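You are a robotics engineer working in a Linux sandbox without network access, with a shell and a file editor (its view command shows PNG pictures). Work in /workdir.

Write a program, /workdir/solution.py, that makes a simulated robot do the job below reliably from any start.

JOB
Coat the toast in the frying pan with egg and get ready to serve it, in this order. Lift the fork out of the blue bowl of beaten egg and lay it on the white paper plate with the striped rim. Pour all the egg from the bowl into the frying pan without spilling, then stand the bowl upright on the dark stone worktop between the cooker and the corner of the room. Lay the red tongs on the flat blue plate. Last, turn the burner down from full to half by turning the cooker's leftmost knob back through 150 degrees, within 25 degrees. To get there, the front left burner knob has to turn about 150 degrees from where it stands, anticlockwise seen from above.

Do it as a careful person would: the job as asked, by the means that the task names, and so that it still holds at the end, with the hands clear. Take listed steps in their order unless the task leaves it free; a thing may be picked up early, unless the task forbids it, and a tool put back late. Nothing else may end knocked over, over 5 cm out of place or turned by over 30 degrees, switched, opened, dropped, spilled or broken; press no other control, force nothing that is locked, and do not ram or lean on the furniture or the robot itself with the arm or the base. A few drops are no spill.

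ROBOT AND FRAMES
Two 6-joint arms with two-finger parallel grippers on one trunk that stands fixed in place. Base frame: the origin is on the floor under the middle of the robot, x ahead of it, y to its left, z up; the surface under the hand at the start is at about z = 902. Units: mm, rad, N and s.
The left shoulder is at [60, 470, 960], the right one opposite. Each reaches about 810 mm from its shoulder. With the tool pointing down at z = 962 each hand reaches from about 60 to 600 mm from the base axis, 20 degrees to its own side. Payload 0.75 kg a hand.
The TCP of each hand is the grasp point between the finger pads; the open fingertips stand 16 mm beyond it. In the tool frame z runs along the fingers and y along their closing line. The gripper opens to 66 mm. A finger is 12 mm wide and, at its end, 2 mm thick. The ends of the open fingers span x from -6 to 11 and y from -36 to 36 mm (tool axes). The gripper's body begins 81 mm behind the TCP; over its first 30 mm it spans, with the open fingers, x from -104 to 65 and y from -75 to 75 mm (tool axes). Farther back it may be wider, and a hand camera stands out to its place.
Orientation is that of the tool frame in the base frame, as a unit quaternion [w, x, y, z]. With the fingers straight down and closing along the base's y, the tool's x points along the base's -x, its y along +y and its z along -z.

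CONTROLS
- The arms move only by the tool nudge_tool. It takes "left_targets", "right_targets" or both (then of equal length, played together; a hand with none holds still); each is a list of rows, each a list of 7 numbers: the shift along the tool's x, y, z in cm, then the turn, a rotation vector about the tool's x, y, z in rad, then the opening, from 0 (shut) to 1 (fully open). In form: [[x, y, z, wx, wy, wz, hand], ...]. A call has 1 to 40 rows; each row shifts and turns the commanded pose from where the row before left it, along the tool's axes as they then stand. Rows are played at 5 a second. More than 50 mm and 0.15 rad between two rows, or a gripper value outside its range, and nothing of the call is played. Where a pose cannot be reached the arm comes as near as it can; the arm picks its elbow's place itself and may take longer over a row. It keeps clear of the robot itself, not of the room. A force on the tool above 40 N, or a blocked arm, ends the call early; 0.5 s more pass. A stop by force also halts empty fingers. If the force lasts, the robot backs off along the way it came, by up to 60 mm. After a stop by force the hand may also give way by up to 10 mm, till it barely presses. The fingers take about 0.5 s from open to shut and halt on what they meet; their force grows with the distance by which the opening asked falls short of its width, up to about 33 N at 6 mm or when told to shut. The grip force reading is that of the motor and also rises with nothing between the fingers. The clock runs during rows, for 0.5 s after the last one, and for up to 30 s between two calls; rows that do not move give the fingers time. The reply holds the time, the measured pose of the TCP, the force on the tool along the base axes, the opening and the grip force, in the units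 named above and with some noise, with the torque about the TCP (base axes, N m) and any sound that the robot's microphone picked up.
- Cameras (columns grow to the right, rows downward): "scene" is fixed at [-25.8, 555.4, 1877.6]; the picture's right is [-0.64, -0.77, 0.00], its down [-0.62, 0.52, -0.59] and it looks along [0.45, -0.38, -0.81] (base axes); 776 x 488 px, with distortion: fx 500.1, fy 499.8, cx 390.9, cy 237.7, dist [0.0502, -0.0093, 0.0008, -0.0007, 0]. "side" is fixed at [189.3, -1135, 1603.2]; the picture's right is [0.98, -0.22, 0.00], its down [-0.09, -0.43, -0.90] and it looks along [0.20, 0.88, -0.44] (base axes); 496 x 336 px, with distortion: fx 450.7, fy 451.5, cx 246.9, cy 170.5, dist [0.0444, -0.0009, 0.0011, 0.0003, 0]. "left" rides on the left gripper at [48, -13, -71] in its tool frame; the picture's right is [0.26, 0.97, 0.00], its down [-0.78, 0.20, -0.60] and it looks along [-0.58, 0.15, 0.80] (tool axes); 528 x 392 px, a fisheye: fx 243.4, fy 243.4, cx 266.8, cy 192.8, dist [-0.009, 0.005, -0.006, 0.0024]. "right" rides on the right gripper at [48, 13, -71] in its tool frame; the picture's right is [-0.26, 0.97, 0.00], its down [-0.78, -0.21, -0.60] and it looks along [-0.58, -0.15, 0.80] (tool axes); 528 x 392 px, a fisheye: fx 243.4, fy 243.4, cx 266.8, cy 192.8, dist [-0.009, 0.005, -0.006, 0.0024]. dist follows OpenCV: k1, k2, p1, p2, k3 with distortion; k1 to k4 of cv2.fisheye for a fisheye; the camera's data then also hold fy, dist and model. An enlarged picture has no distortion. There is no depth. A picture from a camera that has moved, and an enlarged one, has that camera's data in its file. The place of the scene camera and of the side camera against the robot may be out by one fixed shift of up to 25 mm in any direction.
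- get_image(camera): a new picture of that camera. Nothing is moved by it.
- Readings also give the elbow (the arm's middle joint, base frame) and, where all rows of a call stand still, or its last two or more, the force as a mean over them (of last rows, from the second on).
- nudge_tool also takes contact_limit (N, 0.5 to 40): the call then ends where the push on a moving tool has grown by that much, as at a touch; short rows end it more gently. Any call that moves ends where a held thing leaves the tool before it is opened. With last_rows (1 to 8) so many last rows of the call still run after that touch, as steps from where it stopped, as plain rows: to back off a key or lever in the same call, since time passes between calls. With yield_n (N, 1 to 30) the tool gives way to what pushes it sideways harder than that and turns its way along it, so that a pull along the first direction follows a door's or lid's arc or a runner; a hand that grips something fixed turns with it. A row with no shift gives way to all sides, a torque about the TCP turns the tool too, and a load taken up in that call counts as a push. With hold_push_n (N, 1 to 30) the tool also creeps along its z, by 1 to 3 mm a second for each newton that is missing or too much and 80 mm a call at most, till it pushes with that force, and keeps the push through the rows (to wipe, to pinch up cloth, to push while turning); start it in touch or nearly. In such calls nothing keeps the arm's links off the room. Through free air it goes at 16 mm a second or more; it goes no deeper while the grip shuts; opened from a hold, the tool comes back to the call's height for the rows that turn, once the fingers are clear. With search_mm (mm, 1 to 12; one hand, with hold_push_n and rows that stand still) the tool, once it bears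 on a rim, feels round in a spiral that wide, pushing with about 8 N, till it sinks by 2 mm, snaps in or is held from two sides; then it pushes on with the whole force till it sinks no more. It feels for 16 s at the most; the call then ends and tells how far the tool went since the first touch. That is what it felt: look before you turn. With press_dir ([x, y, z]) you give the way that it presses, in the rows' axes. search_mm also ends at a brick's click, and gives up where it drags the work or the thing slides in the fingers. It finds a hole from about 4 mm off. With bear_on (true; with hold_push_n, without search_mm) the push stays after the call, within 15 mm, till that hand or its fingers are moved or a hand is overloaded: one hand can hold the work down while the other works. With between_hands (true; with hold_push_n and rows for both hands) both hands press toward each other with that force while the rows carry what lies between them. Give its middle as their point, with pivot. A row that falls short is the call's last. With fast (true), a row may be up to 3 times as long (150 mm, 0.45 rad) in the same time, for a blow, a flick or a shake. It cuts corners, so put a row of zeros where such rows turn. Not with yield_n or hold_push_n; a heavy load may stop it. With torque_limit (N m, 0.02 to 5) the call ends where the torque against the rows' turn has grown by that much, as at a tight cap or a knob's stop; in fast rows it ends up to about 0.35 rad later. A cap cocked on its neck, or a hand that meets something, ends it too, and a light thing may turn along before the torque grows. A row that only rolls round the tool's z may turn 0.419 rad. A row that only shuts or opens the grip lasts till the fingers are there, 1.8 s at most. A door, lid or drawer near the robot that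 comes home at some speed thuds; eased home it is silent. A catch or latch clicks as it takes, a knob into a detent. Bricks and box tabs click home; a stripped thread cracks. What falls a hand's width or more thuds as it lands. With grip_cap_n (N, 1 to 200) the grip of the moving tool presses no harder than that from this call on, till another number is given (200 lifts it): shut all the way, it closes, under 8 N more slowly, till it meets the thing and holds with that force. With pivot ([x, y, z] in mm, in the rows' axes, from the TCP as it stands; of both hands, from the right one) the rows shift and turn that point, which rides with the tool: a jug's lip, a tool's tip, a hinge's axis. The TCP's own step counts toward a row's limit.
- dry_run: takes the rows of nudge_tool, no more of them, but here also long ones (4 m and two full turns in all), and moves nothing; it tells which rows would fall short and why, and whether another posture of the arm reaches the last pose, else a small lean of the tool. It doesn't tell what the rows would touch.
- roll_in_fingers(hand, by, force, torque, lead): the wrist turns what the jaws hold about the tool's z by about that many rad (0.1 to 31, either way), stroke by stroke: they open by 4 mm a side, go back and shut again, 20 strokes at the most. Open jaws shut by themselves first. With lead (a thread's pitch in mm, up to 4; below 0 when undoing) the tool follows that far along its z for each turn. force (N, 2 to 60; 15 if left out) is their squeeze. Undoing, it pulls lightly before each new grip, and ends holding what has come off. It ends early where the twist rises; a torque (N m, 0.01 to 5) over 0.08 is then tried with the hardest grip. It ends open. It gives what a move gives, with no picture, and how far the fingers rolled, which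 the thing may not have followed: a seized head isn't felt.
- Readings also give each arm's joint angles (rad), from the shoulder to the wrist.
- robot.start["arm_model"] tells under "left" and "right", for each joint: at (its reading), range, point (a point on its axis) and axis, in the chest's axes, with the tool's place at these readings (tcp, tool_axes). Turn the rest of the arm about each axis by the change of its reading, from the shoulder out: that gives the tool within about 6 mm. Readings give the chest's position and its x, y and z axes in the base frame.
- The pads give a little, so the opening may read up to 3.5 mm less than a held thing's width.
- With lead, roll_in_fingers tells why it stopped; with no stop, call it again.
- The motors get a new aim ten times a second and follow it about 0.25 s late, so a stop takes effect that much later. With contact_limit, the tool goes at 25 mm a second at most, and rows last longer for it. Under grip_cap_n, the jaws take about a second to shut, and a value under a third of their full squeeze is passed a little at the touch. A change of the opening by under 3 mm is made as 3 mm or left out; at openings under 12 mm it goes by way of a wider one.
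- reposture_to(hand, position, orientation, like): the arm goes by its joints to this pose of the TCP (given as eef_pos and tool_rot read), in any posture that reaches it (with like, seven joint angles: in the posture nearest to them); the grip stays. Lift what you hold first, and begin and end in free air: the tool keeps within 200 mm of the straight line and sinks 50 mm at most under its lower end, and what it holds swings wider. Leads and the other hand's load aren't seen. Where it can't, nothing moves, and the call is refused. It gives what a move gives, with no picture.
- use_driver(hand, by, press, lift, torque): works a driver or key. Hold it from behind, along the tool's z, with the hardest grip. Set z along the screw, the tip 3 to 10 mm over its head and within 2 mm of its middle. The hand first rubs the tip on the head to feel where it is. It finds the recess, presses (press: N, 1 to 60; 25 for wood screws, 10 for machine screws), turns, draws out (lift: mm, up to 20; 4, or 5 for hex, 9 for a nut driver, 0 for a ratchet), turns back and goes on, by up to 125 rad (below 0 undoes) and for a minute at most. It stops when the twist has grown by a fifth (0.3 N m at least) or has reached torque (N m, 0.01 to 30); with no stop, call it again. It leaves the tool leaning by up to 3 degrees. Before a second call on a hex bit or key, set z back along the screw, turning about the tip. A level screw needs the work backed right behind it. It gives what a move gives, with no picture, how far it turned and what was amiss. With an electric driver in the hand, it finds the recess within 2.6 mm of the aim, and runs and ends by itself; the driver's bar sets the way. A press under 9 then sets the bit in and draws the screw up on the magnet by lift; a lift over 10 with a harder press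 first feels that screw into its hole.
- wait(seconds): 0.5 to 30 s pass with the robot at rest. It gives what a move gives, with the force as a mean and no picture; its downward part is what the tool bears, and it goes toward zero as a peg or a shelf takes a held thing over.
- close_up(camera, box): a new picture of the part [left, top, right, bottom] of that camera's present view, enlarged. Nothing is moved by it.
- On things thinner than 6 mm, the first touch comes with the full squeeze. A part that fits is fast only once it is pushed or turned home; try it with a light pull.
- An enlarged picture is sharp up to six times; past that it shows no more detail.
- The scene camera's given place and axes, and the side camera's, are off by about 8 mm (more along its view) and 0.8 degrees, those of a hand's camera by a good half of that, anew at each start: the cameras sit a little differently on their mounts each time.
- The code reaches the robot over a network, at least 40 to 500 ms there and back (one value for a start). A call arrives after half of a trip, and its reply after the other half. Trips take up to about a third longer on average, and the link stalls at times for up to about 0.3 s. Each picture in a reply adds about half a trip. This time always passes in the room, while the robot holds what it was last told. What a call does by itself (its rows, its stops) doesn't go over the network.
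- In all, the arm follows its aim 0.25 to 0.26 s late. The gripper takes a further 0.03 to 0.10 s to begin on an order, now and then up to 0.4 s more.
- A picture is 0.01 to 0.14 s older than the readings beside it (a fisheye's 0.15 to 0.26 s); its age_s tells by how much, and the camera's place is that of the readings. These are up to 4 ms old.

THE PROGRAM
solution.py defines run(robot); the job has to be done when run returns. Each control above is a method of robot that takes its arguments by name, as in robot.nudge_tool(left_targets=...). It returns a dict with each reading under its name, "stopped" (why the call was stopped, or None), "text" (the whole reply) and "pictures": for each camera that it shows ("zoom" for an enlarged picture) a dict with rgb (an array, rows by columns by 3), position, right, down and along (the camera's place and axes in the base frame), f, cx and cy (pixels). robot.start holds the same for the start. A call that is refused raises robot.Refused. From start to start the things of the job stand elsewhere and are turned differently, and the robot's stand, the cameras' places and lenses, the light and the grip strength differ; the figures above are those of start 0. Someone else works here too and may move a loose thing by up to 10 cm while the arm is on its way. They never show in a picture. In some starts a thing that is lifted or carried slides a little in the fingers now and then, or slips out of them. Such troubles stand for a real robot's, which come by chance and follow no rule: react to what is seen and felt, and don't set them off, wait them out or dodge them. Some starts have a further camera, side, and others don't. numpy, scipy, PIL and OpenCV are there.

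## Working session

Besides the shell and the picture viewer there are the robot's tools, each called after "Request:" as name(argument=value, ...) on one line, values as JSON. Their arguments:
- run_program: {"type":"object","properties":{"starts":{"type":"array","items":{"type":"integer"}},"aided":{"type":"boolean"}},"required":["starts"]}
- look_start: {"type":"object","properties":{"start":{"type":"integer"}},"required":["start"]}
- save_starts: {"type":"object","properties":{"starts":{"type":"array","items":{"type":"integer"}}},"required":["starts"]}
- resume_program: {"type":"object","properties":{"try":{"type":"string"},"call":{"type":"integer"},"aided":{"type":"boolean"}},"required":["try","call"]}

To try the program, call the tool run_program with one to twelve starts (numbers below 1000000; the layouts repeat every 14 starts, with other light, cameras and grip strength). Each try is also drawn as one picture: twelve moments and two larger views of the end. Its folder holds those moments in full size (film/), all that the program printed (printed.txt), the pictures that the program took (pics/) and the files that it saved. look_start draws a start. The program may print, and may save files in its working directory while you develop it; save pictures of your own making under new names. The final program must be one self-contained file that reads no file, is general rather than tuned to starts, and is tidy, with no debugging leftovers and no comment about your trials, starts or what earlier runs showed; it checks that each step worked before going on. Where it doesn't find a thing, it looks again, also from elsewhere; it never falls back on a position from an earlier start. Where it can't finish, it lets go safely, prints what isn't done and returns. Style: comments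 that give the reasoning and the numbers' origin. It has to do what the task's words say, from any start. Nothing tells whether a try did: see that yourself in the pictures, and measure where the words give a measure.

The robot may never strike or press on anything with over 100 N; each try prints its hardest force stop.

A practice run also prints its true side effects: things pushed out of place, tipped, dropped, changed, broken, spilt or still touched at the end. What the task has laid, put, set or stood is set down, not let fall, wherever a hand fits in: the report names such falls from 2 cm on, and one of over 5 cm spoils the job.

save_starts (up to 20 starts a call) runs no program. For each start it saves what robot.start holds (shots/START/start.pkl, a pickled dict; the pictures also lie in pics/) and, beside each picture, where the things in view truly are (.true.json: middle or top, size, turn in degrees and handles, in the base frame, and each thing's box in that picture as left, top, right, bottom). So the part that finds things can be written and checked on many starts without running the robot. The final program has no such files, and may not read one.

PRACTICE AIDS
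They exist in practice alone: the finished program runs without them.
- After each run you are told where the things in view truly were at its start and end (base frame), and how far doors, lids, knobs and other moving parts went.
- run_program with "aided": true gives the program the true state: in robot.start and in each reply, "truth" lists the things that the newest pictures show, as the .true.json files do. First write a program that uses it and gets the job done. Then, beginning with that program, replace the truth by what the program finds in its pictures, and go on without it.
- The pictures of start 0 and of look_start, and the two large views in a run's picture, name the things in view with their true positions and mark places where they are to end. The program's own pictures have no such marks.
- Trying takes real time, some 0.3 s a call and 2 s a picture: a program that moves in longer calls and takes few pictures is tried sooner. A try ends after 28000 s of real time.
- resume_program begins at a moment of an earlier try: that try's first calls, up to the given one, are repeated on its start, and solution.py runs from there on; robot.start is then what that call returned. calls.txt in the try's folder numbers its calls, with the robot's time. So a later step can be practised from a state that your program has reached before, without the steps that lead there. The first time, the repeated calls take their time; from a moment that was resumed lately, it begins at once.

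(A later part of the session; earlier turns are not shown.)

```bash
cd /workdir && cat dev/p3_see.py
```

```text
# ---------------------------------------------------------------- finding things

def plane_grid(centre, half, step, axes=np.eye(3)):
    """A square grid of points round centre in the plane of the first two axes; rows go along the first."""
    s = np.arange(-half, half + step / 2, step)
    return centre + s[:, None, None] * axes[:, 0] + s[None, :, None] * axes[:, 1]


def mean_under(image, kernel, least=0.5):
    """At each cell, the mean of the seen cells under the kernel; NaN where less than a share of them is seen."""
    kernel = (kernel / kernel.sum()).astype(np.float32)
    seen = cv2.filter2D(np.isfinite(image).astype(np.float32), -1, kernel, borderType=cv2.BORDER_CONSTANT)
    total = cv2.filter2D(np.nan_to_num(image).astype(np.float32), -1, kernel, borderType=cv2.BORDER_CONSTANT)
    return np.where(seen > least, total / np.maximum(seen, 1e-3), np.nan)


def ring_kernel(inner, outer, step):
    r = norm(plane_grid(np.zeros(3), step * np.ceil(outer / step), step), axis=2)
    return (r >= inner) & (r <= outer)


def best_cell(score, grid):
    score = np.nan_to_num(score, nan=-9)
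    cell = np.unravel_index(score.argmax(), score.shape)
    return score[cell], grid[cell]


def edge_rays(view, layer, points, outward, reach, least, in_sight=1.0):
    """For each point, the ray to where the layer falls most steeply within reach along outward; NaN if nowhere.

    Also tells at which points the given share of that stretch is in sight.
    """
    offsets = np.linspace(-reach - 2, reach + 2, int(4 * reach) + 9)  # half-millimetre steps
    profile = view.sample(points[:, None] + offsets[:, None] * outward[:, None], layer)
    fall = ndimage.gaussian_filter1d(np.nan_to_num(profile[:, :-4] - profile[:, 4:]), 1.0, axis=1)
    k = np.clip(fall.argmax(1), 1, fall.shape[1] - 2)
    before, peak, after = (fall[np.arange(len(k)), k + d] for d in (-1, 0, 1))
    shift = offsets[k + 2] + 0.25 * np.clip((before - after) / np.minimum(before - 2 * peak + after, -1e-9), -1, 1)
    seen = np.isfinite(profile).mean(1) >= in_sight
    rays = unit(points + shift[:, None] * outward - view.C)
    return np.where((seen & (peak > least))[:, None], rays, np.nan), seen


def fit_ring(view, layer, centre, radius, least=0.03, give=15.0, far_side=False):
    """Fit a level round rim to the edges in a picture; its height may stray by about give.

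    Returns its centre, the share of the rim that is in sight, and the share of that which lies on an edge.
    """
    outward, first = level(np.arange(0, 2 * np.pi, rad(2))), centre

    def miss(c):
        return norm(view.C + rays * ((c[2] - view.C[2]) / rays[:, 2:]) - c, axis=1) - radius

    for reach in (14, 8, 4, 3):
        points = centre + radius * outward
        rays, seen = edge_rays(view, layer, points, outward, reach, least)
        if far_side:  # on the near side the wall shows below the rim and makes the outline
            seen &= (unit(view.C - points) * outward).sum(1) < 0.1
        rays = rays[seen & np.isfinite(rays[:, 0])]
        if len(rays) < 20:
            return centre, seen.mean(), 0.0
        centre = least_squares(lambda c: np.r_[np.arcsinh(miss(c) / (reach / 6)), (c - first) / [100, 100, give]],
                               centre, loss="cauchy").x
    return centre, seen.mean(), (np.abs(miss(centre)) < 1.5).sum() / seen.sum()


# Sizes as the hand cameras measure them; heights are above the worktop.
BOWL_R, BOWL_H, EAR_R, EAR_SPREAD = 95.0, 57.0, 120.0, rad(22)
PAPER_R, PAPER_H = 84.0, 12.0
PLATE_R, PLATE_H = 100.0, 18.0
PAN_R, PAN_H, TOAST_H = 124.0, 53.0, 18.0
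# The middle line of the pan's handle: distances from the pan's middle, and heights. It is 30 wide and 20 thick.
HANDLE = ([PAN_R, 180, 215, 250, 290], [46, 57, 67, 70, 63])
FORK_H, TONGS_H, TONGS_UP = 22.0, 15.0, 14.0  # where they are gripped; what the blue plate adds to that
# Half the fork's width along its length, from the end of the handle to the tines.
FORK_SHAPE = ([-68, -60, -36, -10, 10, 15, 30, 68], [4, 7, 5.5, 3.7, 2.7, 3.3, 10.5, 10])


class Thing(SimpleNamespace):
    """What was seen of a thing: its place (at), how well it matched (score) and whatever else its finder tells."""


def search_grid(near, span, size, z, step):
    """A level grid that holds a thing of the given size anywhere within span of near, and where it may lie."""
    grid = plane_grid(at_height(near, z), step * np.ceil((span + size) / step), step)
    return grid, np.where(norm(grid[..., :2] - near[:2], axis=2) <= span, 0.0, np.nan)


def bowl_roughly(view, top, near, span):
    """The middle of the bowl's blue rim to some 5 mm, even from so near that the fingers hide half of it; or None."""
    grid, allowed = search_grid(near, span, 120, top + BOWL_H, 4)
    blue = view.sample(grid, "blue").clip(0, 0.2)
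    score = mean_under(blue, ring_kernel(84, 93, 4), 0.4) - mean_under(blue, ring_kernel(100, 116, 4), 0.3)
    score, centre = best_cell(score + allowed, grid)
    return centre if score > 0.05 else None


def find_bowl(view, top, near, span):
    """The bowl; at is the rim's middle, ears the heading of the line through its two ears."""
    centre = bowl_roughly(view, top, near, span)
    if centre is None:
        return None
    centre, in_sight, on_edge = fit_ring(view, "b-r", centre, BOWL_R, far_side=True)
    if in_sight < 0.25 or on_edge < 0.4 or abs(centre[2] - top - BOWL_H) > 30:  # the ears take a quarter of the rim
        return None
    angles = np.arange(0, 2 * np.pi, rad(2))
    outward = level(angles)
    beyond = view.sample(centre - [0, 0, 4] + outward[:, None] * np.arange(102, 109)[:, None], "blue")
    vote = np.nan_to_num(beyond.clip(0.02, 0.1).mean(1) - 0.06)
    vote[(unit(view.C - centre - BOWL_R * outward) * outward).sum(1) > 0.3] = 0  # the wall shows there
    on_ear = np.clip(1 + (EAR_SPREAD - np.abs(wrap(angles[:90, None] - angles, np.pi))) / rad(5), 0, 2) - 1
    return Thing(at=centre, score=in_sight * on_edge / norm(view.C - centre), ears=angles[(on_ear @ vote).argmax()])


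def find_paper_plate(view, top, near, span):
    """The paper plate: white in the middle, striped round it, dark beyond."""
    grid, allowed = search_grid(near, span, 105, top + PAPER_H, 2)
    white = view.sample(grid, "white")
    stripes = np.abs(white - mean_under(white, np.ones((7, 7))))
    score = mean_under(white, ring_kernel(0, 55, 2), 0.25) - mean_under(white, ring_kernel(92, 104, 2), 0.25)
    score = np.minimum(score, 6 * mean_under(stripes, ring_kernel(68, 78, 2), 0.25))
    score, centre = best_cell(score + allowed, grid)
    if score < 0.25:
        return None
    centre, in_sight, on_edge = fit_ring(view, "light", centre, PAPER_R, give=6)
    if in_sight < 0.25 or on_edge < 0.6:
        return None
    return Thing(at=centre, score=in_sight * on_edge / norm(view.C - centre))


def find_butter(view, plate):
    """The pale yellow pat of butter on the paper plate; offset is from the plate's middle."""
    grid, allowed = search_grid(plate.at, 45, 14, plate.at[2] - 4, 2)
    yellow = mean_under(view.sample(grid, "yellow"), ring_kernel(0, 11, 2)) + allowed
    score, centre = best_cell(yellow - np.nanmedian(np.r_[yellow.ravel(), 0]), grid)
    return Thing(offset=centre - plate.at, score=unit(view.C - centre)[2]) if score > 0.02 else None


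def find_blue_plate(view, top, near, span):
    grid, allowed = search_grid(near, span, 125, top + PLATE_H, 4)
    blue = view.sample(grid, "blue").clip(0, 0.15)
    score = mean_under(blue, ring_kernel(50, 96, 4), 0.15) - mean_under(blue, ring_kernel(104, 122, 4), 0.15)
    score, centre = best_cell(score + allowed, grid)
    if score < 0.06:
        return None
    centre, in_sight, on_edge = fit_ring(view, "b-r", centre, PLATE_R, give=6)
    if in_sight < 0.15 or on_edge < 0.7 or abs(centre[2] - top - PLATE_H) > 20:  # the bowl's rim is 40 mm higher
        return None
    return Thing(at=centre, score=in_sight * on_edge / norm(view.C - centre))


def find_pan(view, top, near, span):
    """The pan by its rim's light edge, sought round the golden toast and, as egg may hide that, round near."""
    grid, allowed = search_grid(near, span, 110, top + TOAST_H, 4)
    golden = view.sample(grid, "golden").clip(0, 0.15) * (view.sample(grid, "light") > 0.3)
    score = mean_under(golden, ring_kernel(0, 50, 4), 0.6) - 2 * mean_under(golden, ring_kernel(78, 104, 4), 0.4)
    rims = []
    for middle in best_cell(score + allowed, grid)[1], near:
        grid, allowed = search_grid(middle, 50, 135, top + PAN_H, 2)
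        light = np.log(view.sample(grid, "light").clip(0, 0.4) + 0.04)
        rim, beyond, wall = (mean_under(light, ring_kernel(r, r + 4, 2), 0.4) for r in (119, 126, 108))
        rims.append(best_cell(np.minimum(rim - beyond, 2 * (rim - wall) + 0.1) + allowed, grid))
    contrast, centre = max(rims, key=lambda rim: rim[0])
    centre, in_sight, on_edge = fit_ring(view, "light", centre, PAN_R, least=0.01, give=4)
    if in_sight < 0.4 or contrast * on_edge < 0.13 or abs(centre[2] - top - PAN_H) > 20:
        return None
    return Thing(at=centre, score=in_sight * on_edge / norm(view.C - centre))


def handle_line(pan, headings, along):
    """Points on the middle line of the pan's handle, were it at these headings."""
    rise = np.interp(along, *HANDLE) - PAN_H
    return pan.at + level(np.asarray(headings))[..., None, :] * along[:, None] + UP * rise[:, None]


def find_handle(views, pan, before=None):
    """The heading of the pan's handle, a bar that is redder than both its flanks; near the one before, if given."""
    angles = np.arange(0, 2 * np.pi, rad(0.5))
    line, aside = handle_line(pan, angles, np.arange(140, 280, 4.0)) + 4 * UP, level(angles + np.pi / 2)[:, None]
    total, seen = 0, 0
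    for view in views:
        left, middle, right = (view.sample(line + s * aside, "b-r") for s in (-24, 0, 24))
        ridge = np.clip((np.minimum(left, right) - middle) / 0.12, -1, 1)
        total, seen = total + np.nan_to_num(ridge), seen + np.isfinite(ridge)
    wood = ndimage.gaussian_filter1d((total / np.maximum(seen, 1)).mean(1), 4, mode="wrap")
    if before:
        wood[np.abs(wrap(angles - before.yaw)) > rad(40)] = 0
    find_handle.debug = wood  #DEV
    return Thing(yaw=angles[wood.argmax()], score=wood.max()) if wood.max() > 0.3 else None


def match_outline(image, grid, allowed, step, length, distance_outside, yaw=None):
    """The place and heading at which a shape best covers the image's high values and has low ones round it.

    Hidden parts count for nothing until they make up over a third of the shape. With yaw, only headings within
    11 degrees of it are tried.
    """
    u, v = plane_grid(np.zeros(3), step * np.ceil(length / step), step)[..., :2].transpose(2, 0, 1)
    seen, image = np.isfinite(image).astype(np.float32), np.nan_to_num(image).astype(np.float32)

    def mean(weights):
        total, share = (cv2.filter2D(layer, -1, (weights / weights.sum()).astype(np.float32),
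                                     borderType=cv2.BORDER_CONSTANT) for layer in (image, seen))
        return total / np.maximum(share, 0.65)

    def at_heading(a):
        d = distance_outside(u * np.cos(a) + v * np.sin(a), v * np.cos(a) - u * np.sin(a))
        inside, flank = np.clip(0.5 - d / step, 0, 1), np.clip(3 - np.abs(d - 4), 0, 1)
        return (*best_cell(mean(inside) - mean(flank) + allowed, grid), a)

    headings = rad(np.arange(0, 360, 4)) if yaw is None else yaw + rad(np.arange(-8, 9, 4))
    rough = max(map(at_heading, headings), key=lambda m: m[0])
    return max(map(at_heading, rough[2] + rad(np.arange(-3, 4))), key=lambda m: m[0])


def covered(view, grid, centre, radius):
    """Which cells of a grid lie in line with a level disc, as the camera sees them."""
    crossing = view.C + (grid - view.C) * (centre[2] - view.C[2]) / (grid[..., 2:] - view.C[2])
    return level_gap(crossing, centre) < radius


def steel_in_bowl(view, grid, bowl):
    """From 0 to 1, how little each cell looks like the egg or like the bowl's wall."""
    inside = covered(view, grid, bowl.at, BOWL_R - 7)
    yellow, blue = (view.sample(grid, name) for name in ("yellow", "blue"))
    egg, wall = (np.nanpercentile(np.r_[colour[inside & (colour > 0.04)], 0.1], 50) for colour in (yellow, blue))
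    odd = np.clip(1.6 - 2 * np.maximum(yellow / egg, 1.5 * blue / wall), 0, 1)
    odd[view.sample(grid, "white") > 0.72] *= 0.35  # a lamp's streak has the fork's shape, but is bright all over
    return np.where(inside, odd, np.nan)


def steel_on_paper(view, grid, paper):
    """From 0 to 1, how much fine detail each cell of the plate has: steel mirrors any shade, but never an even one."""
    floor = covered(view, grid, paper.at - 5 * UP, 59)  # inside the stripes
    light = np.where(floor, view.sample(grid, "r+g"), np.nan)  # without blue, the butter is as light as the plate
    filled = np.nan_to_num(np.where(np.isnan(light), mean_under(light, np.ones((15, 15)), 0.02), light))
    detail = np.abs(ndimage.gaussian_filter(filled, 0.7) - ndimage.gaussian_filter(filled, 2.5))
    odd = np.clip(detail / (0.03 + 0.04 * np.nanmedian(np.r_[light.ravel(), 1])), 0, 1)
    # Closing fills the fork between its edges; the blur above has widened it by 3 mm.
    odd = cv2.morphologyEx(odd, cv2.MORPH_CLOSE, ring_kernel(0, 5, 1).astype(np.uint8))
    return np.where(np.isnan(light), np.nan, cv2.erode(odd, ring_kernel(0, 3, 1).astype(np.uint8)))


def steel_on_stone(view, grid, room):
    """From 0 to 1, how much lighter each cell is than the dark ground within 14 mm, which no fork fills."""
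    light = view.sample(grid, "light")
    ground = cv2.morphologyEx(np.nan_to_num(light, nan=1), cv2.MORPH_OPEN, ring_kernel(0, 14, 1).astype(np.uint8))
    odd = np.clip((light - ground) / (0.06 + 0.5 * ground) - 0.6, 0, 1)
    hidden = covered(view, grid, room.paper.at, PAPER_R + 3) | covered(view, grid, room.bowl.at, BOWL_R + 3)
    return np.where(hidden | (view.sample(grid, "blue") > 0.12), np.nan, odd)


def find_fork(views, room, near, span, yaw=None):
    """The fork by its outline; at is its middle, yaw the heading of its tines.

    In the bowl it lies with both ends sunk in the egg, or it leans on the wall and shows one half. On the stone a
    lamp's streak looks just like it, and is told apart only in several views, as it moves with the camera.
    """
    grid, allowed = search_grid(near, span, 80, near[2], 1)
    if level_gap(near, room.bowl.at) + span < 110:
        maps = [steel_in_bowl(view, grid, room.bowl) for view in views]
        parts = [(-34, 44, 0.68), (-58, -5, 0.5), (-5, 55, 0.5)]  # from, to, and the least score
    elif level_gap(near, room.paper.at) + span < 80:
        maps, parts = [steel_on_paper(view, grid, room.paper) for view in views], [(-66, 64, 0.3)]
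    else:
        maps = [np.fmax(steel_on_paper(view, grid, room.paper), steel_on_stone(view, grid, room)) for view in views]
        parts = [(-66, 64, 0.35)]
    step = 1 if span < 50 else 2
    steel = np.ma.masked_invalid(maps).mean(0).filled(np.nan)
    for first, last, least in parts:
        def outside(u, v):
            return np.where((u < first) | (u > last), 99, np.abs(v) - np.interp(u, *FORK_SHAPE))

        score, centre, tines = match_outline(steel[::step, ::step], grid[::step, ::step], allowed[::step, ::step],
                                             step, max(-first, last) + 12, outside, yaw)
        find_fork.debug = score, centre, tines; find_fork.all = getattr(find_fork, 'all', [])[-2:] + [(round(score, 2), centre, round(np.degrees(tines)))]; find_fork.map = steel  #DEV
        if score > least:
            return Thing(at=centre, score=score, yaw=tines)
    return None


def find_tongs(view, near, span, yaw=None):
    """The tongs as a red V; at is the middle of its axis, yaw the heading of its tips."""
    grid, allowed = search_grid(near, span, 160, near[2], 2)
    red = (view.sample(grid, "red") / 0.25).clip(0, 1)

    def outside(u, v):  # the legs spread by 0.107 mm a mm, and are bare steel from 36 to 81
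        leg = np.abs(np.abs(v) - 20 - 0.107 * u) - 3
        return np.where((np.abs(u) > 150) | (np.abs(u - 58) < 17), 99, np.maximum.reduce(
            [leg, np.abs(u) - 136, 22 - np.abs(u - 58)]))

    score, centre, yaw = match_outline(red, grid, allowed, 2, 150, outside, yaw)
    find_tongs.debug = score, centre, yaw  #DEV
    return Thing(at=centre, score=score, yaw=yaw) if score > 0.35 else None


def egg_share(view, pose, inner, outer):
    """The share of yellow on what is seen of a ring at this pose; NaN if too little of it is seen."""
    grid = plane_grid(np.zeros(3), outer, 2.0)
    yellow = view.sample(placed(pose, grid), "yellow")[ring_kernel(inner, outer, 2.0)]
    seen = np.isfinite(yellow)
    return (yellow[seen] > 0.15).mean() if seen.mean() > 0.1 else np.nan


# The bowl's own frame: origin in the middle of its rim, z up, x towards the grip. Its rim is turned down outside.
BOWL_RINGS = (91, 0), (BOWL_R, -10), (78, -BOWL_H)


def seat_of_bowl(view, grip):
    """The tool's pose in the held bowl's frame, by the rim's outline in the holding hand's picture; or None.

    The bowl can turn about the fingertips in any way, but shift only a little.
    """
    outward, pin = level(np.arange(0, 2 * np.pi, rad(3))), grip[0]
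    rings = np.array([r * outward + z * UP for r, z in BOWL_RINGS[:2]])
    x, spread = np.zeros(6), np.array([1, 1, 2, 0.2, 0.2, 0.2])

    def bowl(x):
        return compose(compose(view.tool, invert(grip)), (pin + x[:3] - turn(x[3:]) @ pin, turn(x[3:])))

    def miss(x):
        to_point = placed(bowl(x), outline) - view.C
        return ((to_point - rays * norm(to_point, axis=1)[:, None]) * across).sum(1)

    for reach in (30, 16, 8, 4):
        sight = unit(placed(bowl(x), rings) - view.C)
        across = unit(np.cross(np.cross(UP, outward) @ bowl(x)[1].T, -sight[0]))
        across *= np.sign((across * (outward @ bowl(x)[1].T)).sum(1))[:, None]
        outline = rings[(sight * across).sum(2).argmax(0), np.arange(len(outward))]  # the outer of the two rings
        rays, seen = edge_rays(view, "deep blue", placed(bowl(x), outline), across, reach, 0.03, in_sight=0.5)
        good = np.isfinite(rays[:, 0])
        if good.sum() < 20:
            return None
        outline, rays, across = outline[good], rays[good], across[good]
        x = least_squares(lambda x: np.r_[np.arcsinh(miss(x) / (reach / 4)), x / spread], x, x_scale=spread,
                          loss="cauchy").x
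    seat_of_bowl.debug = x[:3], np.degrees(x[3:]), (np.abs(miss(x)) < 1.5).sum(), seen.sum()  #DEV
    # An ear takes up to a third of the arc in sight.
    return compose(invert(bowl(x)), view.tool) if (np.abs(miss(x)) < 1.5).sum() > 0.55 * seen.sum() else None


# The knob's own frame: origin where its axis meets the sloping panel, x up the slope, z out of the panel.
# The marks round it, measured in close-ups: the lamp, the dot of the burner's sign, "HI", "2" and "5".
PANEL = Ry(rad(-25))
MARKS = np.array([[-37.6, -42.1, 1], [38.9, 21.3, 0], [26.8, -22.7, 0], [-17.4, 29.4, 0], [-33.7, -6.7, 0]])
LAMP_H, BAR_H = -39.0, 30.0  # the lamp above the worktop; the top of the knob's bar above the panel


def find_lamp(view, top, near, span):
    """The cooker's red lamp, 10 mm wide, which glows between the two left knobs while a burner is on."""
    grid, allowed = search_grid(near, span, 20, top + LAMP_H, 2)
    glow = view.sample(grid, "red").clip(0, 0.06) / 0.06 * view.sample(grid, "light").clip(0, 0.6) / 0.6
    round_it = cv2.dilate(np.nan_to_num(glow), ring_kernel(11, 16, 2).astype(np.uint8))
    score, centre = best_cell(mean_under(glow, ring_kernel(0, 4.5, 2)) - round_it + allowed, grid)
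    return Thing(at=centre, score=score) if score > 0.45 else None


def find_knob(view, near):
    """The leftmost knob by the marks round it: its frame (at, axes) and the angle of its white pointer."""
    x, spread = np.zeros(6), np.array([30, 30, 15, 0.02, 0.02, 0.1])

    def miss(x):
        to_mark = near + x[:3] + MARKS @ (turn(x[3:]) @ PANEL).T - view.C
        return to_mark - rays * norm(to_mark, axis=1)[:, None]

    for reach in (7, 4, 3):
        at, axes, rays = near + x[:3], turn(x[3:]) @ PANEL, []
        for mark in MARKS:
            grid = plane_grid(at + axes @ mark, reach + 8, 0.25, axes)
            white = view.sample(grid, "white")
            white = np.nan_to_num(white, nan=np.nanmin(np.r_[white.ravel(), 1]))
            blob = ndimage.gaussian_filter(white, 10) - ndimage.gaussian_filter(white, 20)
            rays.append(unit(best_cell(blob[32:-32, 32:-32], grid[32:-32, 32:-32])[1] - view.C))
        x = least_squares(lambda x: np.r_[miss(x).ravel() / (reach / 8), x / spread], x, x_scale=spread,
                          loss="cauchy").x
    find_knob.debug=(miss(x)@axes,x)  #DEV
    if (norm(miss(x), axis=1) < 1.0).sum() < 4:
        return None
    at, axes = near + x[:3], turn(x[3:]) @ PANEL
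    angles = np.arange(0, 2 * np.pi, rad(1))
    line = level(angles)[:, None] * np.arange(10, 18.0)[:, None] + BAR_H * UP  # the pointer runs from 8 to 19 mm
    left, middle, right = (view.sample(at + (line + s * level(angles + np.pi / 2)[:, None]) @ axes.T, "white")
                           for s in (3, 0, -3))
    stroke = np.nan_to_num(middle - np.maximum(left, right))
    stroke = ndimage.gaussian_filter1d(np.median(stroke, axis=1), 3, mode="wrap")
    if stroke.max() < 0.1:
        return None
    return Thing(at=at, axes=axes, pointer=angles[stroke.argmax()], score=stroke.max())
```

```bash
cd /workdir && cat dev/p2_arm.py dev/p0_dev.py dev/ed.py dev/build.py dev/load.py /tmp/odd.py; cat dev/p4_plan.py
```

```text
# ---------------------------------------------------------------- the arms

FULL_OPEN = 66.0
STILL = [0.0] * 6


class Arm:
    """Moves one hand by true poses and keeps track of the pose that it was last told."""

    def __init__(self, robot, side):
        self.robot, self.side = robot, side
        self.chain = Chain(side, robot.start["arm_model"][side], robot.start["chest position"])
        self.reply = robot.start
        self.told = self.read
        self.goal = self.pose
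        self.opening = FULL_OPEN
        self.held = None  # what the fingers hold: its points, the tool's pose in its frame, where it was taken
        self.way = np.zeros(6, int)  # 1 where a joint's reading last went up
        self.lag = np.zeros((2, 6))  # by that way and by joint

    @property
    def read(self):
        w, x, y, z = self.reply[self.side + "_tool_rot"]
        return np.array(self.reply[self.side + "_eef_pos"], float), Rotation.from_quat([x, y, z, w]).as_matrix()

    @property
    def pose(self):
        return self.chain.true_pose(*self.read)

    @property
    def width(self):
        return self.reply[self.side + "_width"]

    @property
    def load(self):
        """The pose of the held thing."""
        return compose(self.pose, invert(self.held.grip))

    def play(self, rows, **options):
        self.reply = self.robot.nudge_tool(**{self.side + "_targets": rows}, **options)
        return self.reply["stopped"]

    def follow(self, poses, speed=150.0, spin=0.6, rest=1, free=True, **options):
        """Go through true poses in straight lines, at mm/s and rad/s. Returns why it was stopped, or None.

        Friction makes each joint stop short, by an amount that depends on which way it last turned. That lag is
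        added to its aim, and learned anew from every move that is free of contact.
        """
        start, told, rows = self.pose, self.told, []
        turned_at, joints, hand = self.chain.inverse(*self.read), np.arange(6), self.opening / FULL_OPEN
        for pose in poses:
            n = int(np.ceil(5 * max(*apart(start, pose) / [speed, spin], 0.01)))
            for k in range(1, n + 1):
                q = self.chain.readings(*between(start, pose, k / n))
                moves = np.abs(q - turned_at) > 0.003
                self.way, turned_at = np.where(moves, q > turned_at, self.way), np.where(moves, q, turned_at)
                aim = self.chain.forward(q + self.lag[self.way, joints])[:2]
                shift, twist = told[1].T @ (aim[0] - told[0]), rotvec(told[1].T @ aim[1])
                parts = int(max(norm(shift) / 49, norm(twist) / 0.148)) + 1  # a row's limits
                for j in range(parts):
                    rows.append(np.r_[turn(-twist * j / parts) @ shift / parts / 10, twist / parts, hand])
                told = aim
            start = pose
        rows = [row.tolist() for row in rows] + [STILL + [hand]] * rest
        self.goal = poses[-1]
        for k in range(0, len(rows), 40):
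            stopped = self.play(rows[k:k + 40], **options)
            if stopped:
                LOG(self, rows, options)  #DEV
                self.told = self.read
                return stopped
        self.told = told
        LOG(self, rows, options, free)  #DEV
        if free:
            lag = self.chain.inverse(*told) - self.chain.inverse(*self.read)
            self.lag[self.way, joints] = np.clip(lag, -0.09, 0.09)
        return None

    def move(self, poses, **pace):
        """Follow poses through free air. Friction alone can read as a push, so a stop is given two more tries."""
        for _ in range(3):
            stopped = self.follow(poses, **pace)
            if stopped and self.held:  # if the load has left, the fingers need a moment to show it
                self.grip(0.0, rows=2)
            self.check_grip()
            if not stopped:
                return
            poses = poses[np.argmin([apart(self.pose, pose) @ [1, 200] for pose in poses]):]
        raise Failed(f"the {self.side} arm is held up: {stopped}")

    def settle(self, within=3.0):
        """Aim at the goal again until the TCP is within so many mm of it."""
        for _ in range(2):
            if norm(self.goal[0] - self.pose[0]) > within:
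                self.move([self.goal], speed=60)

    def grip(self, opening, rows=1):
        self.opening = opening
        self.play([STILL + [opening / FULL_OPEN]] * rows)
        LOG(self, [0] * rows, {})  #DEV

    def check_grip(self):
        if self.held and self.width < 1.0:  # the thinnest thing held, the bowl's wall, reads over 2
            last, self.held = self.load[0], None
            self.follow([raised(self.pose, 40)])  # clear of it before the fingers open
            raise Slipped(last)

    def look(self):
        reply = self.robot.get_image(camera=self.side)
        view = View(reply["pictures"][self.side], self.chain, self.read, self.width)
        view.truth = reply.get('truth'); KEEP(view, self.side)  #DEV
        return view
import re, pickle, time, traceback  #DEV
np.set_printoptions(precision=1,suppress=True,linewidth=200,legacy='1.25')  #DEV
_TR=[]  #DEV
def TRACE(*a):  #DEV
    _TR.append(' '.join(map(str,a)))  #DEV
KEPT=[]; MOVES=[]; NOTES={}; T0=time.time(); DRY=False; DROP=False  #DEV
def KEEP(view,side): KEPT.append(view); TRACE(f'   view {len(KEPT)-1} {side} wall={time.time()-T0:.0f}')  #DEV
def LOG(arm,rows,options,free=False):  #DEV
    r=arm.reply; p,R=arm.pose; F=np.array(r[arm.side+'_ft_force']); MOVES.append((arm.side,arm.chain.inverse(*arm.told),arm.chain.inverse(*arm.read),F,r[arm.side+'_wrist_torque'],len(rows),arm.way.copy(),free,arm.chain.readings(*arm.goal),bool(arm.held),r['t'],r['stopped']))  #DEV
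    TRACE(f"   t={r['t']:.1f} wall={time.time()-T0:.0f} {arm.side[0]} n={len(rows)} {options or ''} p={p.round(0)} off={(p-arm.goal[0]).round(1)} rot={np.degrees(rotvec(R@arm.goal[1].T))} m={arm.chain.margin(p,R):.0f} F={F.round(0)} w={arm.width} g={r[arm.side+'_gripper_force']}", r['stopped'] or '', *[f'{k}={v}' for k,v in r.items() if 'sound' in k or 'hear' in k or 'short' in k])  #DEV
def DUMP(**k): open('trace.txt','w').write('\n'.join(_TR)); pickle.dump(dict(views=[dict(v.__dict__,layers={},chain=v.chain and (v.chain.mirror,v.chain.errors)) for v in KEPT],moves=MOVES,notes=NOTES,**k),open('log.pkl','wb'))  #DEV
def SAY(*a): TRACE('  >',re.sub(r'(\.\d{3})\d+',r'\1',' '.join(map(str,a)).replace('Thing(at=array','(').replace('array','')))  #DEV
def sub(p,*pairs):
    s=open(p).read()
    for a,b in pairs:
        assert s.count(a)==1,(p,a,s.count(a)); s=s.replace(a,b)
    open(p,'w').write(s)
def block(p,a,b,new):
    s=open(p).read(); i=s.index(a); j=s.index(b,i+1); open(p,'w').write(s[:i]+new+s[j:])
P1,P2,P3,P4,P5,M=['dev/'+f for f in 'p1_core.py p2_arm.py p3_see.py p4_plan.py p5_move.py main.py'.split()]
import sys,glob,re
# build.py main.py [final]
parts=['dev/p1_core.py','dev/p0_dev.py']+sorted(glob.glob('dev/p[2-8]*.py'))+[sys.argv[1]]
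s=''.join(open(p).read() for p in parts)
if 'final' in sys.argv: s=''.join(l for l in s.splitlines(True) if not l.rstrip().endswith('#DEV'))
compile(s,'solution.py','exec'); open('solution.py','w').write(s)
import pickle,sys,time,glob,os
exec(open('/workdir/dev/p1_core.py').read())
exec(open('/workdir/dev/p0_dev.py').read())
for f in sorted(glob.glob('/workdir/dev/p[2-8]*.py')): exec(open(f).read())
np.set_printoptions(precision=1,suppress=True,linewidth=200)
_st=pickle.load(open('/workdir/shots/1/start.pkl','rb'))
def load(run):
    d=pickle.load(open(f'/workdir/runs/{run}/log.pkl','rb')); V=[]
    ch={h:Chain(h,_st['arm_model'][h],[0,0,960]) for h in('left','right')}
    for x in d['views']:
        v=View.__new__(View); v.__dict__.update(x); v.layers={}
        if x.get('model',1) is None: V.append(None); continue
        if len(v.dist)==4: v.dist=np.r_[v.dist[::-1],1]
        if x['chain']:
            v.chain=ch['left' if x['chain'][0]<0 else 'right']; v.chain.adopt(x['chain'][1])
        V.append(v)
    d['ch']=ch
    return V,d
def ortho(v,o,a,b,ra,rb,s=4,grid=10,gamma=1.0):
    A=np.arange(ra[0],ra[1],1/s);B=np.arange(rb[0],rb[1],1/s)
    P=np.array(o,float)+A[None,:,None]*np.array(a,float)+B[:,None,None]*np.array(b,float)
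    im=(255*(v.sample(P)/255.)**gamma).astype(np.uint8)[...,::-1].copy(); ov=im.copy()
    for k in range(int(np.ceil(ra[0]/grid))*grid,int(ra[1]),grid):
        x=int((k-ra[0])*s); cv2.line(ov,(x,0),(x,len(B)),(0,255,0) if k else (0,0,255),1); cv2.putText(im,str(k),(x+1,10),0,0.33,(255,255,0),1); cv2.putText(ov,str(k),(x+1,10),0,0.33,(255,255,0),1)
    for k in range(int(np.ceil(rb[0]/grid))*grid,int(rb[1]),grid):
        y=int((k-rb[0])*s); cv2.line(ov,(0,y),(len(A),y),(0,255,0) if k else (0,0,255),1); cv2.putText(im,str(k),(0,y-1),0,0.33,(255,255,0),1); cv2.putText(ov,str(k),(0,y-1),0,0.33,(255,255,0),1)
    return cv2.addWeighted(im,0.7,ov,0.3,0)
def tile(ims,cols,out='/tmp/m.png'):
    h=max(i.shape[0] for i in ims);w=max(i.shape[1] for i in ims)
    ims=[np.pad(i,((0,h-i.shape[0]),(0,w-i.shape[1]),(0,0))) for i in ims]; ims+=[ims[0]*0]*(-len(ims)%cols)
    cv2.imwrite(out,np.vstack([np.hstack(ims[k:k+cols]) for k in range(0,len(ims),cols)]))
def tri(obs):
    O=np.array([v.C for v,_ in obs]);D=np.array([(v.bearings(u)@v.R.T)[0] for v,u in obs]);M=np.eye(3)-D[:,:,None]*D[:,None,:]
    x=np.linalg.solve(M.sum(0),np.einsum('nij,nj->i',M,O)); return x,norm(np.einsum('nij,nj->ni',M,x-O),axis=1)
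exec(open('/workdir/dev/load.py').read())
def steel_layer(view, room):
    rgb=cv2.GaussianBlur(view.rgb,(0,0),0.8)
    ground=cv2.medianBlur(rgb,51).astype(np.float32)
    diff=np.abs(rgb-ground).max(2)/(25+0.15*ground.max(2))
    odd=np.clip(diff-0.3,0,1)
    r,g,b=rgb.astype(np.float32).transpose(2,0,1)
    odd[(COLOURS['blue'](r,g,b)>0.12)|(COLOURS['yellow'](r,g,b)>0.3)]=0
    odd=cv2.morphologyEx(odd,cv2.MORPH_CLOSE,ring_kernel(0,3,1).astype(np.uint8))
    if room.paper:
        mask=np.zeros(odd.shape,np.uint8); out=level(np.arange(0,2*np.pi,0.1))
        cv2.fillPoly(mask,[np.clip(view.project(room.paper.at+r*out-z*UP),-3000,3000).astype(np.int32) for r,z in((PAPER_R+4,0),(60,4))],1)
        odd[mask>0]=np.nan
    return np.where(view.hidden(),np.nan,odd).astype(np.float32)
def room_of(run):
    V,d=load(run); txt=open(f'/workdir/runs/{run}/trace.txt').read(); room=Room()
    g=lambda n:Thing(at=np.array(eval(re.search(n+r' \(\(\[(.*?)\]',txt).group(1))))
    room.bowl=g('> bowl'); room.paper=g('> paper plate'); room.top=room.bowl.at[2]-BOWL_H
    return V,room
if __name__=='__main__':
    ims=[]
    for run,ids in [('015_start15',[27,28]),('015_start16',[24,27,29]),('015_start17',[27]),('015_start19',[27,28]),('015_start22',[27,31]),('015_start23',[27,28])]:
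        V,room=room_of(run)
        for i in ids:
            room.paper=find_paper_plate(V[i],room.top,room.paper.at,60) or room.paper
            o=steel_layer(V[i],room); im=np.repeat((np.nan_to_num(o)*255).astype(np.uint8)[...,None],3,2); im[np.isnan(o)]=(120,0,0); ims.append(im)
    tile(ims,3)


# ---------------------------------------------------------------- planning round the things

def hand_points(arm, pose):
    """Points that outline the hand behind its fingers, and the forearm; the task's sizes, refined by pictures."""
    side = 13 * arm.chain.mirror
    own = np.vstack([box_points((-15, 6, 28), np.linspace(-76, 76, 9), (-78, -100)),  # the fingers' rail
                     box_points((45, 66), (side - 16, side + 16), (-70, -95)),  # the camera
                     box_points((-110, -70), (-22, 22), (-98, -140)),  # the bracket opposite it
                     box_points((-35, 35), (-40, 40), (-135, -170, -215))])  # the wrist
    elbow, wrist = arm.chain.forward(arm.chain.readings(*pose))[2:]
    return np.vstack([placed(pose, own), np.linspace(wrist, elbow, 6) - 35 * UP])


def finger_points(pose, opening):
    """Points that outline both fingers, from the tips upwards."""
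    sections = np.insert(FINGER, [2, 3], (FINGER[1:3] + FINGER[2:]) / 2, axis=0) + [0, opening / 2, 0]
    return placed(pose, np.concatenate([sections, sections * [1, -1, 1]], 1).reshape(-1, 3))


def lack(value, wanted):
    return max(0.0, wanted - value)


class Room:
    """The worktop's height and where each thing was last seen; None if it wasn't yet, or is in the hand."""

    def __init__(self):
        self.top = 902.0  # the task's figure; the true height is then measured by the rims
        self.bowl = self.paper = self.butter = self.plate = self.tongs = self.pan = self.handle = self.knob = None

    def posts(self):
        """Upright cylinders that hold what stands on the worktop: centres, radii, heights."""
        line = handle_line(self.pan, self.handle.yaw, np.linspace(PAN_R, 284, 14))
        posts = [(self.pan.at, PAN_R, PAN_H)] + [(p, 17, p[2] - self.pan.at[2] + PAN_H + 11) for p in line]
        posts += [(plate.at, r, 38) for plate, r in ((self.paper, PAPER_R), (self.plate, PLATE_R)) if plate]
        if self.bowl:
            posts.append((self.bowl.at, BOWL_R, BOWL_H))
            posts += [(self.bowl.at + s * 85 * level(self.bowl.ears), EAR_R - 85, BOWL_H) for s in (-1, 1)]
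        return (np.array(column) for column in zip(*posts))

    def rise(self, points, gap):
        """How far the points have to be raised to pass gap mm above and beside all that stands on the worktop."""
        centres, radii, heights = self.posts()
        over = level_gap(points[:, None], centres) < radii + gap
        return (self.top + (over * heights).max(1) + gap - points[:, 2]).max()

    def clearance(self, points, but=None):
        """The points' least distance from the things on the worktop, but for one, and from those along the wall."""
        centres, radii, heights = self.posts()
        distance = np.hypot((level_gap(points[:, None], centres) - radii).clip(0),
                            (points[:, 2:] - self.top - heights).clip(0))
        if but:
            distance = distance[:, level_gap(centres, but.at) > 0]
        return min(distance.min(), self.from_wall(points))

    def from_wall(self, points):
        """How far the points stay in front of the tall things along the wall, which begin 430 mm behind the knob."""
        return self.knob.at[0] + 430 - points[:, 0].max() if self.knob else np.inf

    def comfort(self, arm, pose, lift=0.0):
        """A cost that grows as the hand nears things or the arm nears its limits, at this pose and lift mm above."""
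        spare = min(arm.chain.margin(*pose), arm.chain.margin(*raised(pose, lift)))
        points = hand_points(arm, pose)
        gap = min(self.clearance(points), points[:, 2].min() - self.top)
        return np.inf if spare < 5 or gap < 10 else 2 * lack(spare, 40) + 2 * lack(gap, 30)


HOVER = 80.0  # above a grip: the fingertips then clear the bowl's rim by 30 mm


def lying(thing):
    return thing.at, Rz(thing.yaw)


def best_lay(arm, room, kind, grip, plate, now):
    """The cost and the pose of a long thing laid across a plate, at the heading that suits best from pose now."""
    at, best = at_height(plate.at, room.top + kind.height), (np.inf, None)
    for roll in rad([0, -15, 15]):  # rolled about its length it still lies down flat, and the arm reaches farther
        for yaw in rad(np.arange(-180, 180, 15)):
            pose = compose(compose((at, Rz(yaw)), kind.on_plate), (np.zeros(3), turn([roll, 0, 0])))
            points, tool = placed(pose, kind.points), compose(pose, grip)
            cost = 100 * abs(roll) + 6 * abs(wrap(yaw - heading(now[1][:, 0])))
            if plate is room.paper and room.butter:  # the pat is 30 mm square, and soft
                cost += lack(level_gap(points, plate.at + room.butter.offset).min(), 27)
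            if cost < best[0]:
                cost += 2 * lack(room.clearance(points, plate), 35) + room.comfort(arm, tool, 50)
                if cost < best[0] and arm.chain.way_margin(raised(compose(now, grip), 50), raised(tool, 50)) > -20:
                    best = cost, pose
    return best


def best_grip(arm, room, kind, thing, plate):
    """The tool's pose in a long thing's frame: closing across it, and leaned along it as far as the reach asks."""
    options = []
    for lean, flip, grip_at in box_points(rad([0, -12, 12, -24, 24, -36, 36]), (0, np.pi), kind.grips):
        R = tool_down(flip, lean)
        grip = np.array([grip_at, 0, 0]) - kind.depth * R[:, 2], R
        pose = compose(lying(thing), grip)
        cost = 25 * abs(lean) + 3 * abs(arm.chain.readings(*pose)[5]) + 0.3 * abs(grip_at - kind.grips[0])
        cost += 3 * lack(room.clearance(finger_points(pose, kind.opening)[:8]), 10)  # the fingertips
        options.append((cost + room.comfort(arm, pose, HOVER), grip))
    best = np.inf, None
    for cost, grip in sorted(options, key=lambda o: o[0]):
        if cost < best[0]:
            best = min(best, (cost + best_lay(arm, room, kind, grip, plate, lying(thing))[0], grip),
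                       key=lambda b: b[0])
    if best[0] == np.inf:
        raise Failed(f"the {kind.name} or the plate is out of reach")
    return best[1]


LIP_R, WALL_FLARE = 88.0, rad(9)
EAR_FREE = rad(42)  # from an ear's middle, for the fingers and for the stream: its 22 degrees and 30 mm of rim
LAST_TILT = rad(100)  # past 77 degrees the wall slopes down to the lip


BOWL_BODY = np.vstack([r * level(np.arange(0, 2 * np.pi, np.pi / 8)) + z * UP for r, z in BOWL_RINGS])


def bowl_points(ears):
    """The bowl's outline in its own frame, with its ears at this heading."""
    corners = ears + rad([-12, 12, 168, 192])
    return np.vstack([BOWL_BODY, EAR_R * level(corners) - 5 * UP, [[0, 0, -BOWL_H]]])


def rim_grip(lean, flip):
    """The tool astride the wall, 12 mm below the rim, leaned along the wall so that the wrist can stay back."""
    return (np.array([LIP_R - 1, -3 * np.sin(lean), -12]),
            Ry(WALL_FLARE) @ turn([lean, 0, 0]) @ Rz(np.pi / 2 + flip) @ DOWN)


def pour_pose(arm, room, grip, points, pour, tilt):
    """The bowl's pose at a tilt, as low as it may be, and the height of its lip above the worktop.

    pour is the heading of the stream, the lip's place round the rim from the grip, and how far from the pan's
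    middle towards the shoulder the stream lands.
    """
    towards, lip_at, short = pour
    home = unit(at_height(arm.chain.shoulder - room.pan.at, 0))
    # Egg starts to run at about 30 degrees; before that the bowl may stay nearer, where the arm reaches better.
    # The stream carries some 15 mm beyond the lip.
    lip = room.pan.at + home * (short + np.interp(tilt, rad([0, 22]), [55, 0])) - 15 * level(towards)
    tipped = turn(tilt * level(towards + np.pi / 2))
    bowl = at_height(lip, room.top) - tipped @ (LIP_R * level(towards)), tipped @ Rz(towards - lip_at)
    height = max(room.rise(placed(bowl, points), 24),
                 room.rise(hand_points(arm, compose(raised(bowl, 80), grip)) - 80 * UP, 30))
    return raised(bowl, height), height


def pour_cost(arm, room, grip, pour):
    """Low where the arm has reach to spare and the egg falls a short way onto the middle of the toast."""
    spare, gap, fall, points = np.inf, np.inf, 0.0, BOWL_BODY
    for tilt in rad([22, 100, 0, 44, 66, 88]):
        bowl, height = pour_pose(arm, room, grip, points, pour, tilt)
        tool = compose(bowl, grip)
        spare = min(spare, arm.chain.margin(*tool))
        gap = min(gap, room.clearance(np.vstack([placed(bowl, points), hand_points(arm, tool)])))
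        fall = max(fall, height - np.interp(tilt, rad([0, 22, 44, 100]), [200, 130, 105, 120]))
        if spare < 5 or gap < 10 or fall > 50:
            return np.inf
    return 2 * lack(spare, 40) + fall + 0.4 * pour[2]


def pours_for(arm, room, grip):
    """For each place of the lip round the rim, the best pour with this grip, as (cost, pour)."""
    best = []
    for lip_at in rad([-135, -120, -105, -90, -75, 75, 90, 105, 120, 135]):
        # The bowl stays on the pan's left or far side, so that the right camera sees the pan under it.
        rough = [(towards, lip_at, 45.0) for towards in rad(np.arange(-210, -14, 15))]
        cost, pour = min((pour_cost(arm, room, grip, pour), pour) for pour in rough)
        if cost < np.inf:
            best.append(min((pour_cost(arm, room, grip, pour[:2] + (s,)), pour[:2] + (s,)) for s in (0, 15, 30, 45)))
    return best


def best_pour(arm, room, grip, ears, pours, bowl):
    """The cheapest of these pours that misses the ears and to which the bowl can be carried level from its pose."""
    best = np.inf, None
    for cost, pour in sorted(pours):
        if cost < best[0] and abs(wrap(pour[1] - ears, np.pi)) > EAR_FREE:
            start = pour_pose(arm, room, grip, BOWL_BODY, pour, 0.0)[0]
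            spare, angle = arm.chain.way_margin(compose(bowl, grip), compose(start, grip)), apart(bowl, start)[1]
            if spare > 5 and angle < rad(120):
                best = min(best, (cost + 2 * lack(spare, 40) + 8 * angle, pour))
    return best


def best_rim_grip(arm, room):
    """Where round the rim and how to take the bowl so that it can be poured: (heading, grip)."""
    best = np.inf, None, None
    for lean in rad([-40, -30, 30, 40]):
        for flip in (0, np.pi):
            grip = rim_grip(lean, flip)
            bowl, room.bowl = room.bowl, None
            pours = pours_for(arm, room, grip)
            for yaw in rad(np.arange(-180, 180, 10)):
                if abs(wrap(yaw - bowl.ears, np.pi)) > EAR_FREE:
                    pose, room.bowl = (bowl.at, Rz(yaw)), bowl
                    cost = room.comfort(arm, compose(pose, grip), HOVER) + 20 * abs(lean)
                    room.bowl = None
                    if cost < best[0]:
                        cost += best_pour(arm, room, grip, bowl.ears - yaw, pours, raised(pose, HOVER))[0]
                        best = min(best, (cost, yaw, grip), key=lambda b: b[0])
            room.bowl = bowl
    SAY('rim grip', best[0], best[1] is not None and np.degrees(best[1]), best[2] and best[2][0])  #DEV
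    if best[0] == np.inf:
        raise Failed("no grip on the bowl reaches over the pan")
    return best[1:]


STONE_FROM, FOOT_R = 100.0, 78.0  # the stone begins so far left of the knob; the radius of the bowl's foot


def best_stand(arm, room):
    """The pose in which the held bowl is to stand on the worktop.

    The stone's front strip is free up to 350 mm behind the knob. The bowl's foot is kept 25 mm or more inside it.
    """
    best, now = (np.inf, None), arm.load
    for x, y, _ in box_points((190, 215, 240), np.arange(205, 480, 25), [0]):
        for yaw in rad(np.arange(-180, 180, 15)):
            pose = at_height(room.knob.at + [x, y, 0], room.top + BOWL_H), Rz(yaw)
            angle = abs(wrap(yaw - heading(now[1][:, 0])))
            cost = 0.1 * np.hypot(x - 215, y - 230) + 8 * angle
            if cost < best[0] and angle < rad(120):
                gap, tool = room.clearance(placed(pose, arm.held.points)), compose(pose, arm.held.grip)
                if gap > 10 and arm.chain.way_margin(arm.pose, raised(tool, HOVER)) > 0:
                    cost += 2 * lack(gap, 35) + room.comfort(arm, tool, HOVER)
                    best = min(best, (cost, pose), key=lambda b: b[0])
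    if best[0] == np.inf:
        raise Failed("no free place for the bowl is within reach")
    return best[1]


KNOB_OPENING = 34.0  # the bar is 15 mm thick


def best_turn(arm, room, by):
    """The tool's poses for turning the knob's bar by this angle, with the way in before and the way out after.

    The pan's handle may overhang the knob at the height of the fingers' rail. The tool then leans away from it
    and spins about its own axis, while its pads rock on the bar.
    """
    knob, best = room.knob, (np.inf, None)
    line = handle_line(room.pan, room.handle.yaw, np.arange(PAN_R, 290, 3.0))
    handle = cKDTree(np.vstack([line + side * level(room.handle.yaw + np.pi / 2) for side in (-5, 5)]))
    angles = knob.pointer + np.linspace(0, by, int(abs(by) / rad(12)) + 2)
    for lean, lean_to, flip in box_points(rad([0, 8, 16, 20, 24, 28]), rad(np.arange(0, 360, 20)), (0, np.pi)):
        if 80 * lean > best[0] or (lean_to and not lean):
            continue
        # The pads meet the bar 7 mm below its top; the fingertips then stay 4 mm above the knob's round base.
        contact = knob.at + (BAR_H - 7) * knob.axes[:, 2]
        poses = [(contact - 9 * R[:, 2], R) for R in (knob.axes @ tool_down(a + flip, lean, lean_to) for a in angles)]
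        way_in, way_out = ([(p - back * R[:, 2], R) for back in (25, 50, 100)] for p, R in (poses[0], poses[-1]))
        poses = way_in[::-1] + poses + way_out
        spare = min(arm.chain.margin(*pose) for pose in poses)
        points = [finger_points(pose, KNOB_OPENING) for pose in poses[:4] + poses[-4:]]
        points += [np.vstack([hand_points(arm, pose), finger_points(pose, 15)]) for pose in poses]
        gap = handle.query(np.vstack(points))[0].min() - 10
        if spare > 5 and gap > 0 and not arm.chain.passes_end(poses):
            cost = 80 * lean + 2 * lack(spare, 30) + 3 * lack(gap, 18)
            if cost < best[0]: NOTES['turn'] = (cost, np.degrees(lean), np.degrees(lean_to), flip, spare, gap)  #DEV
            best = min(best, (cost, poses), key=lambda b: b[0])
    if best[0] == np.inf:
        raise Failed("the pan's handle is in the way of the knob")
    SAY('turn', np.degrees(by), np.array(NOTES['turn']))  #DEV
    return best[1]
```

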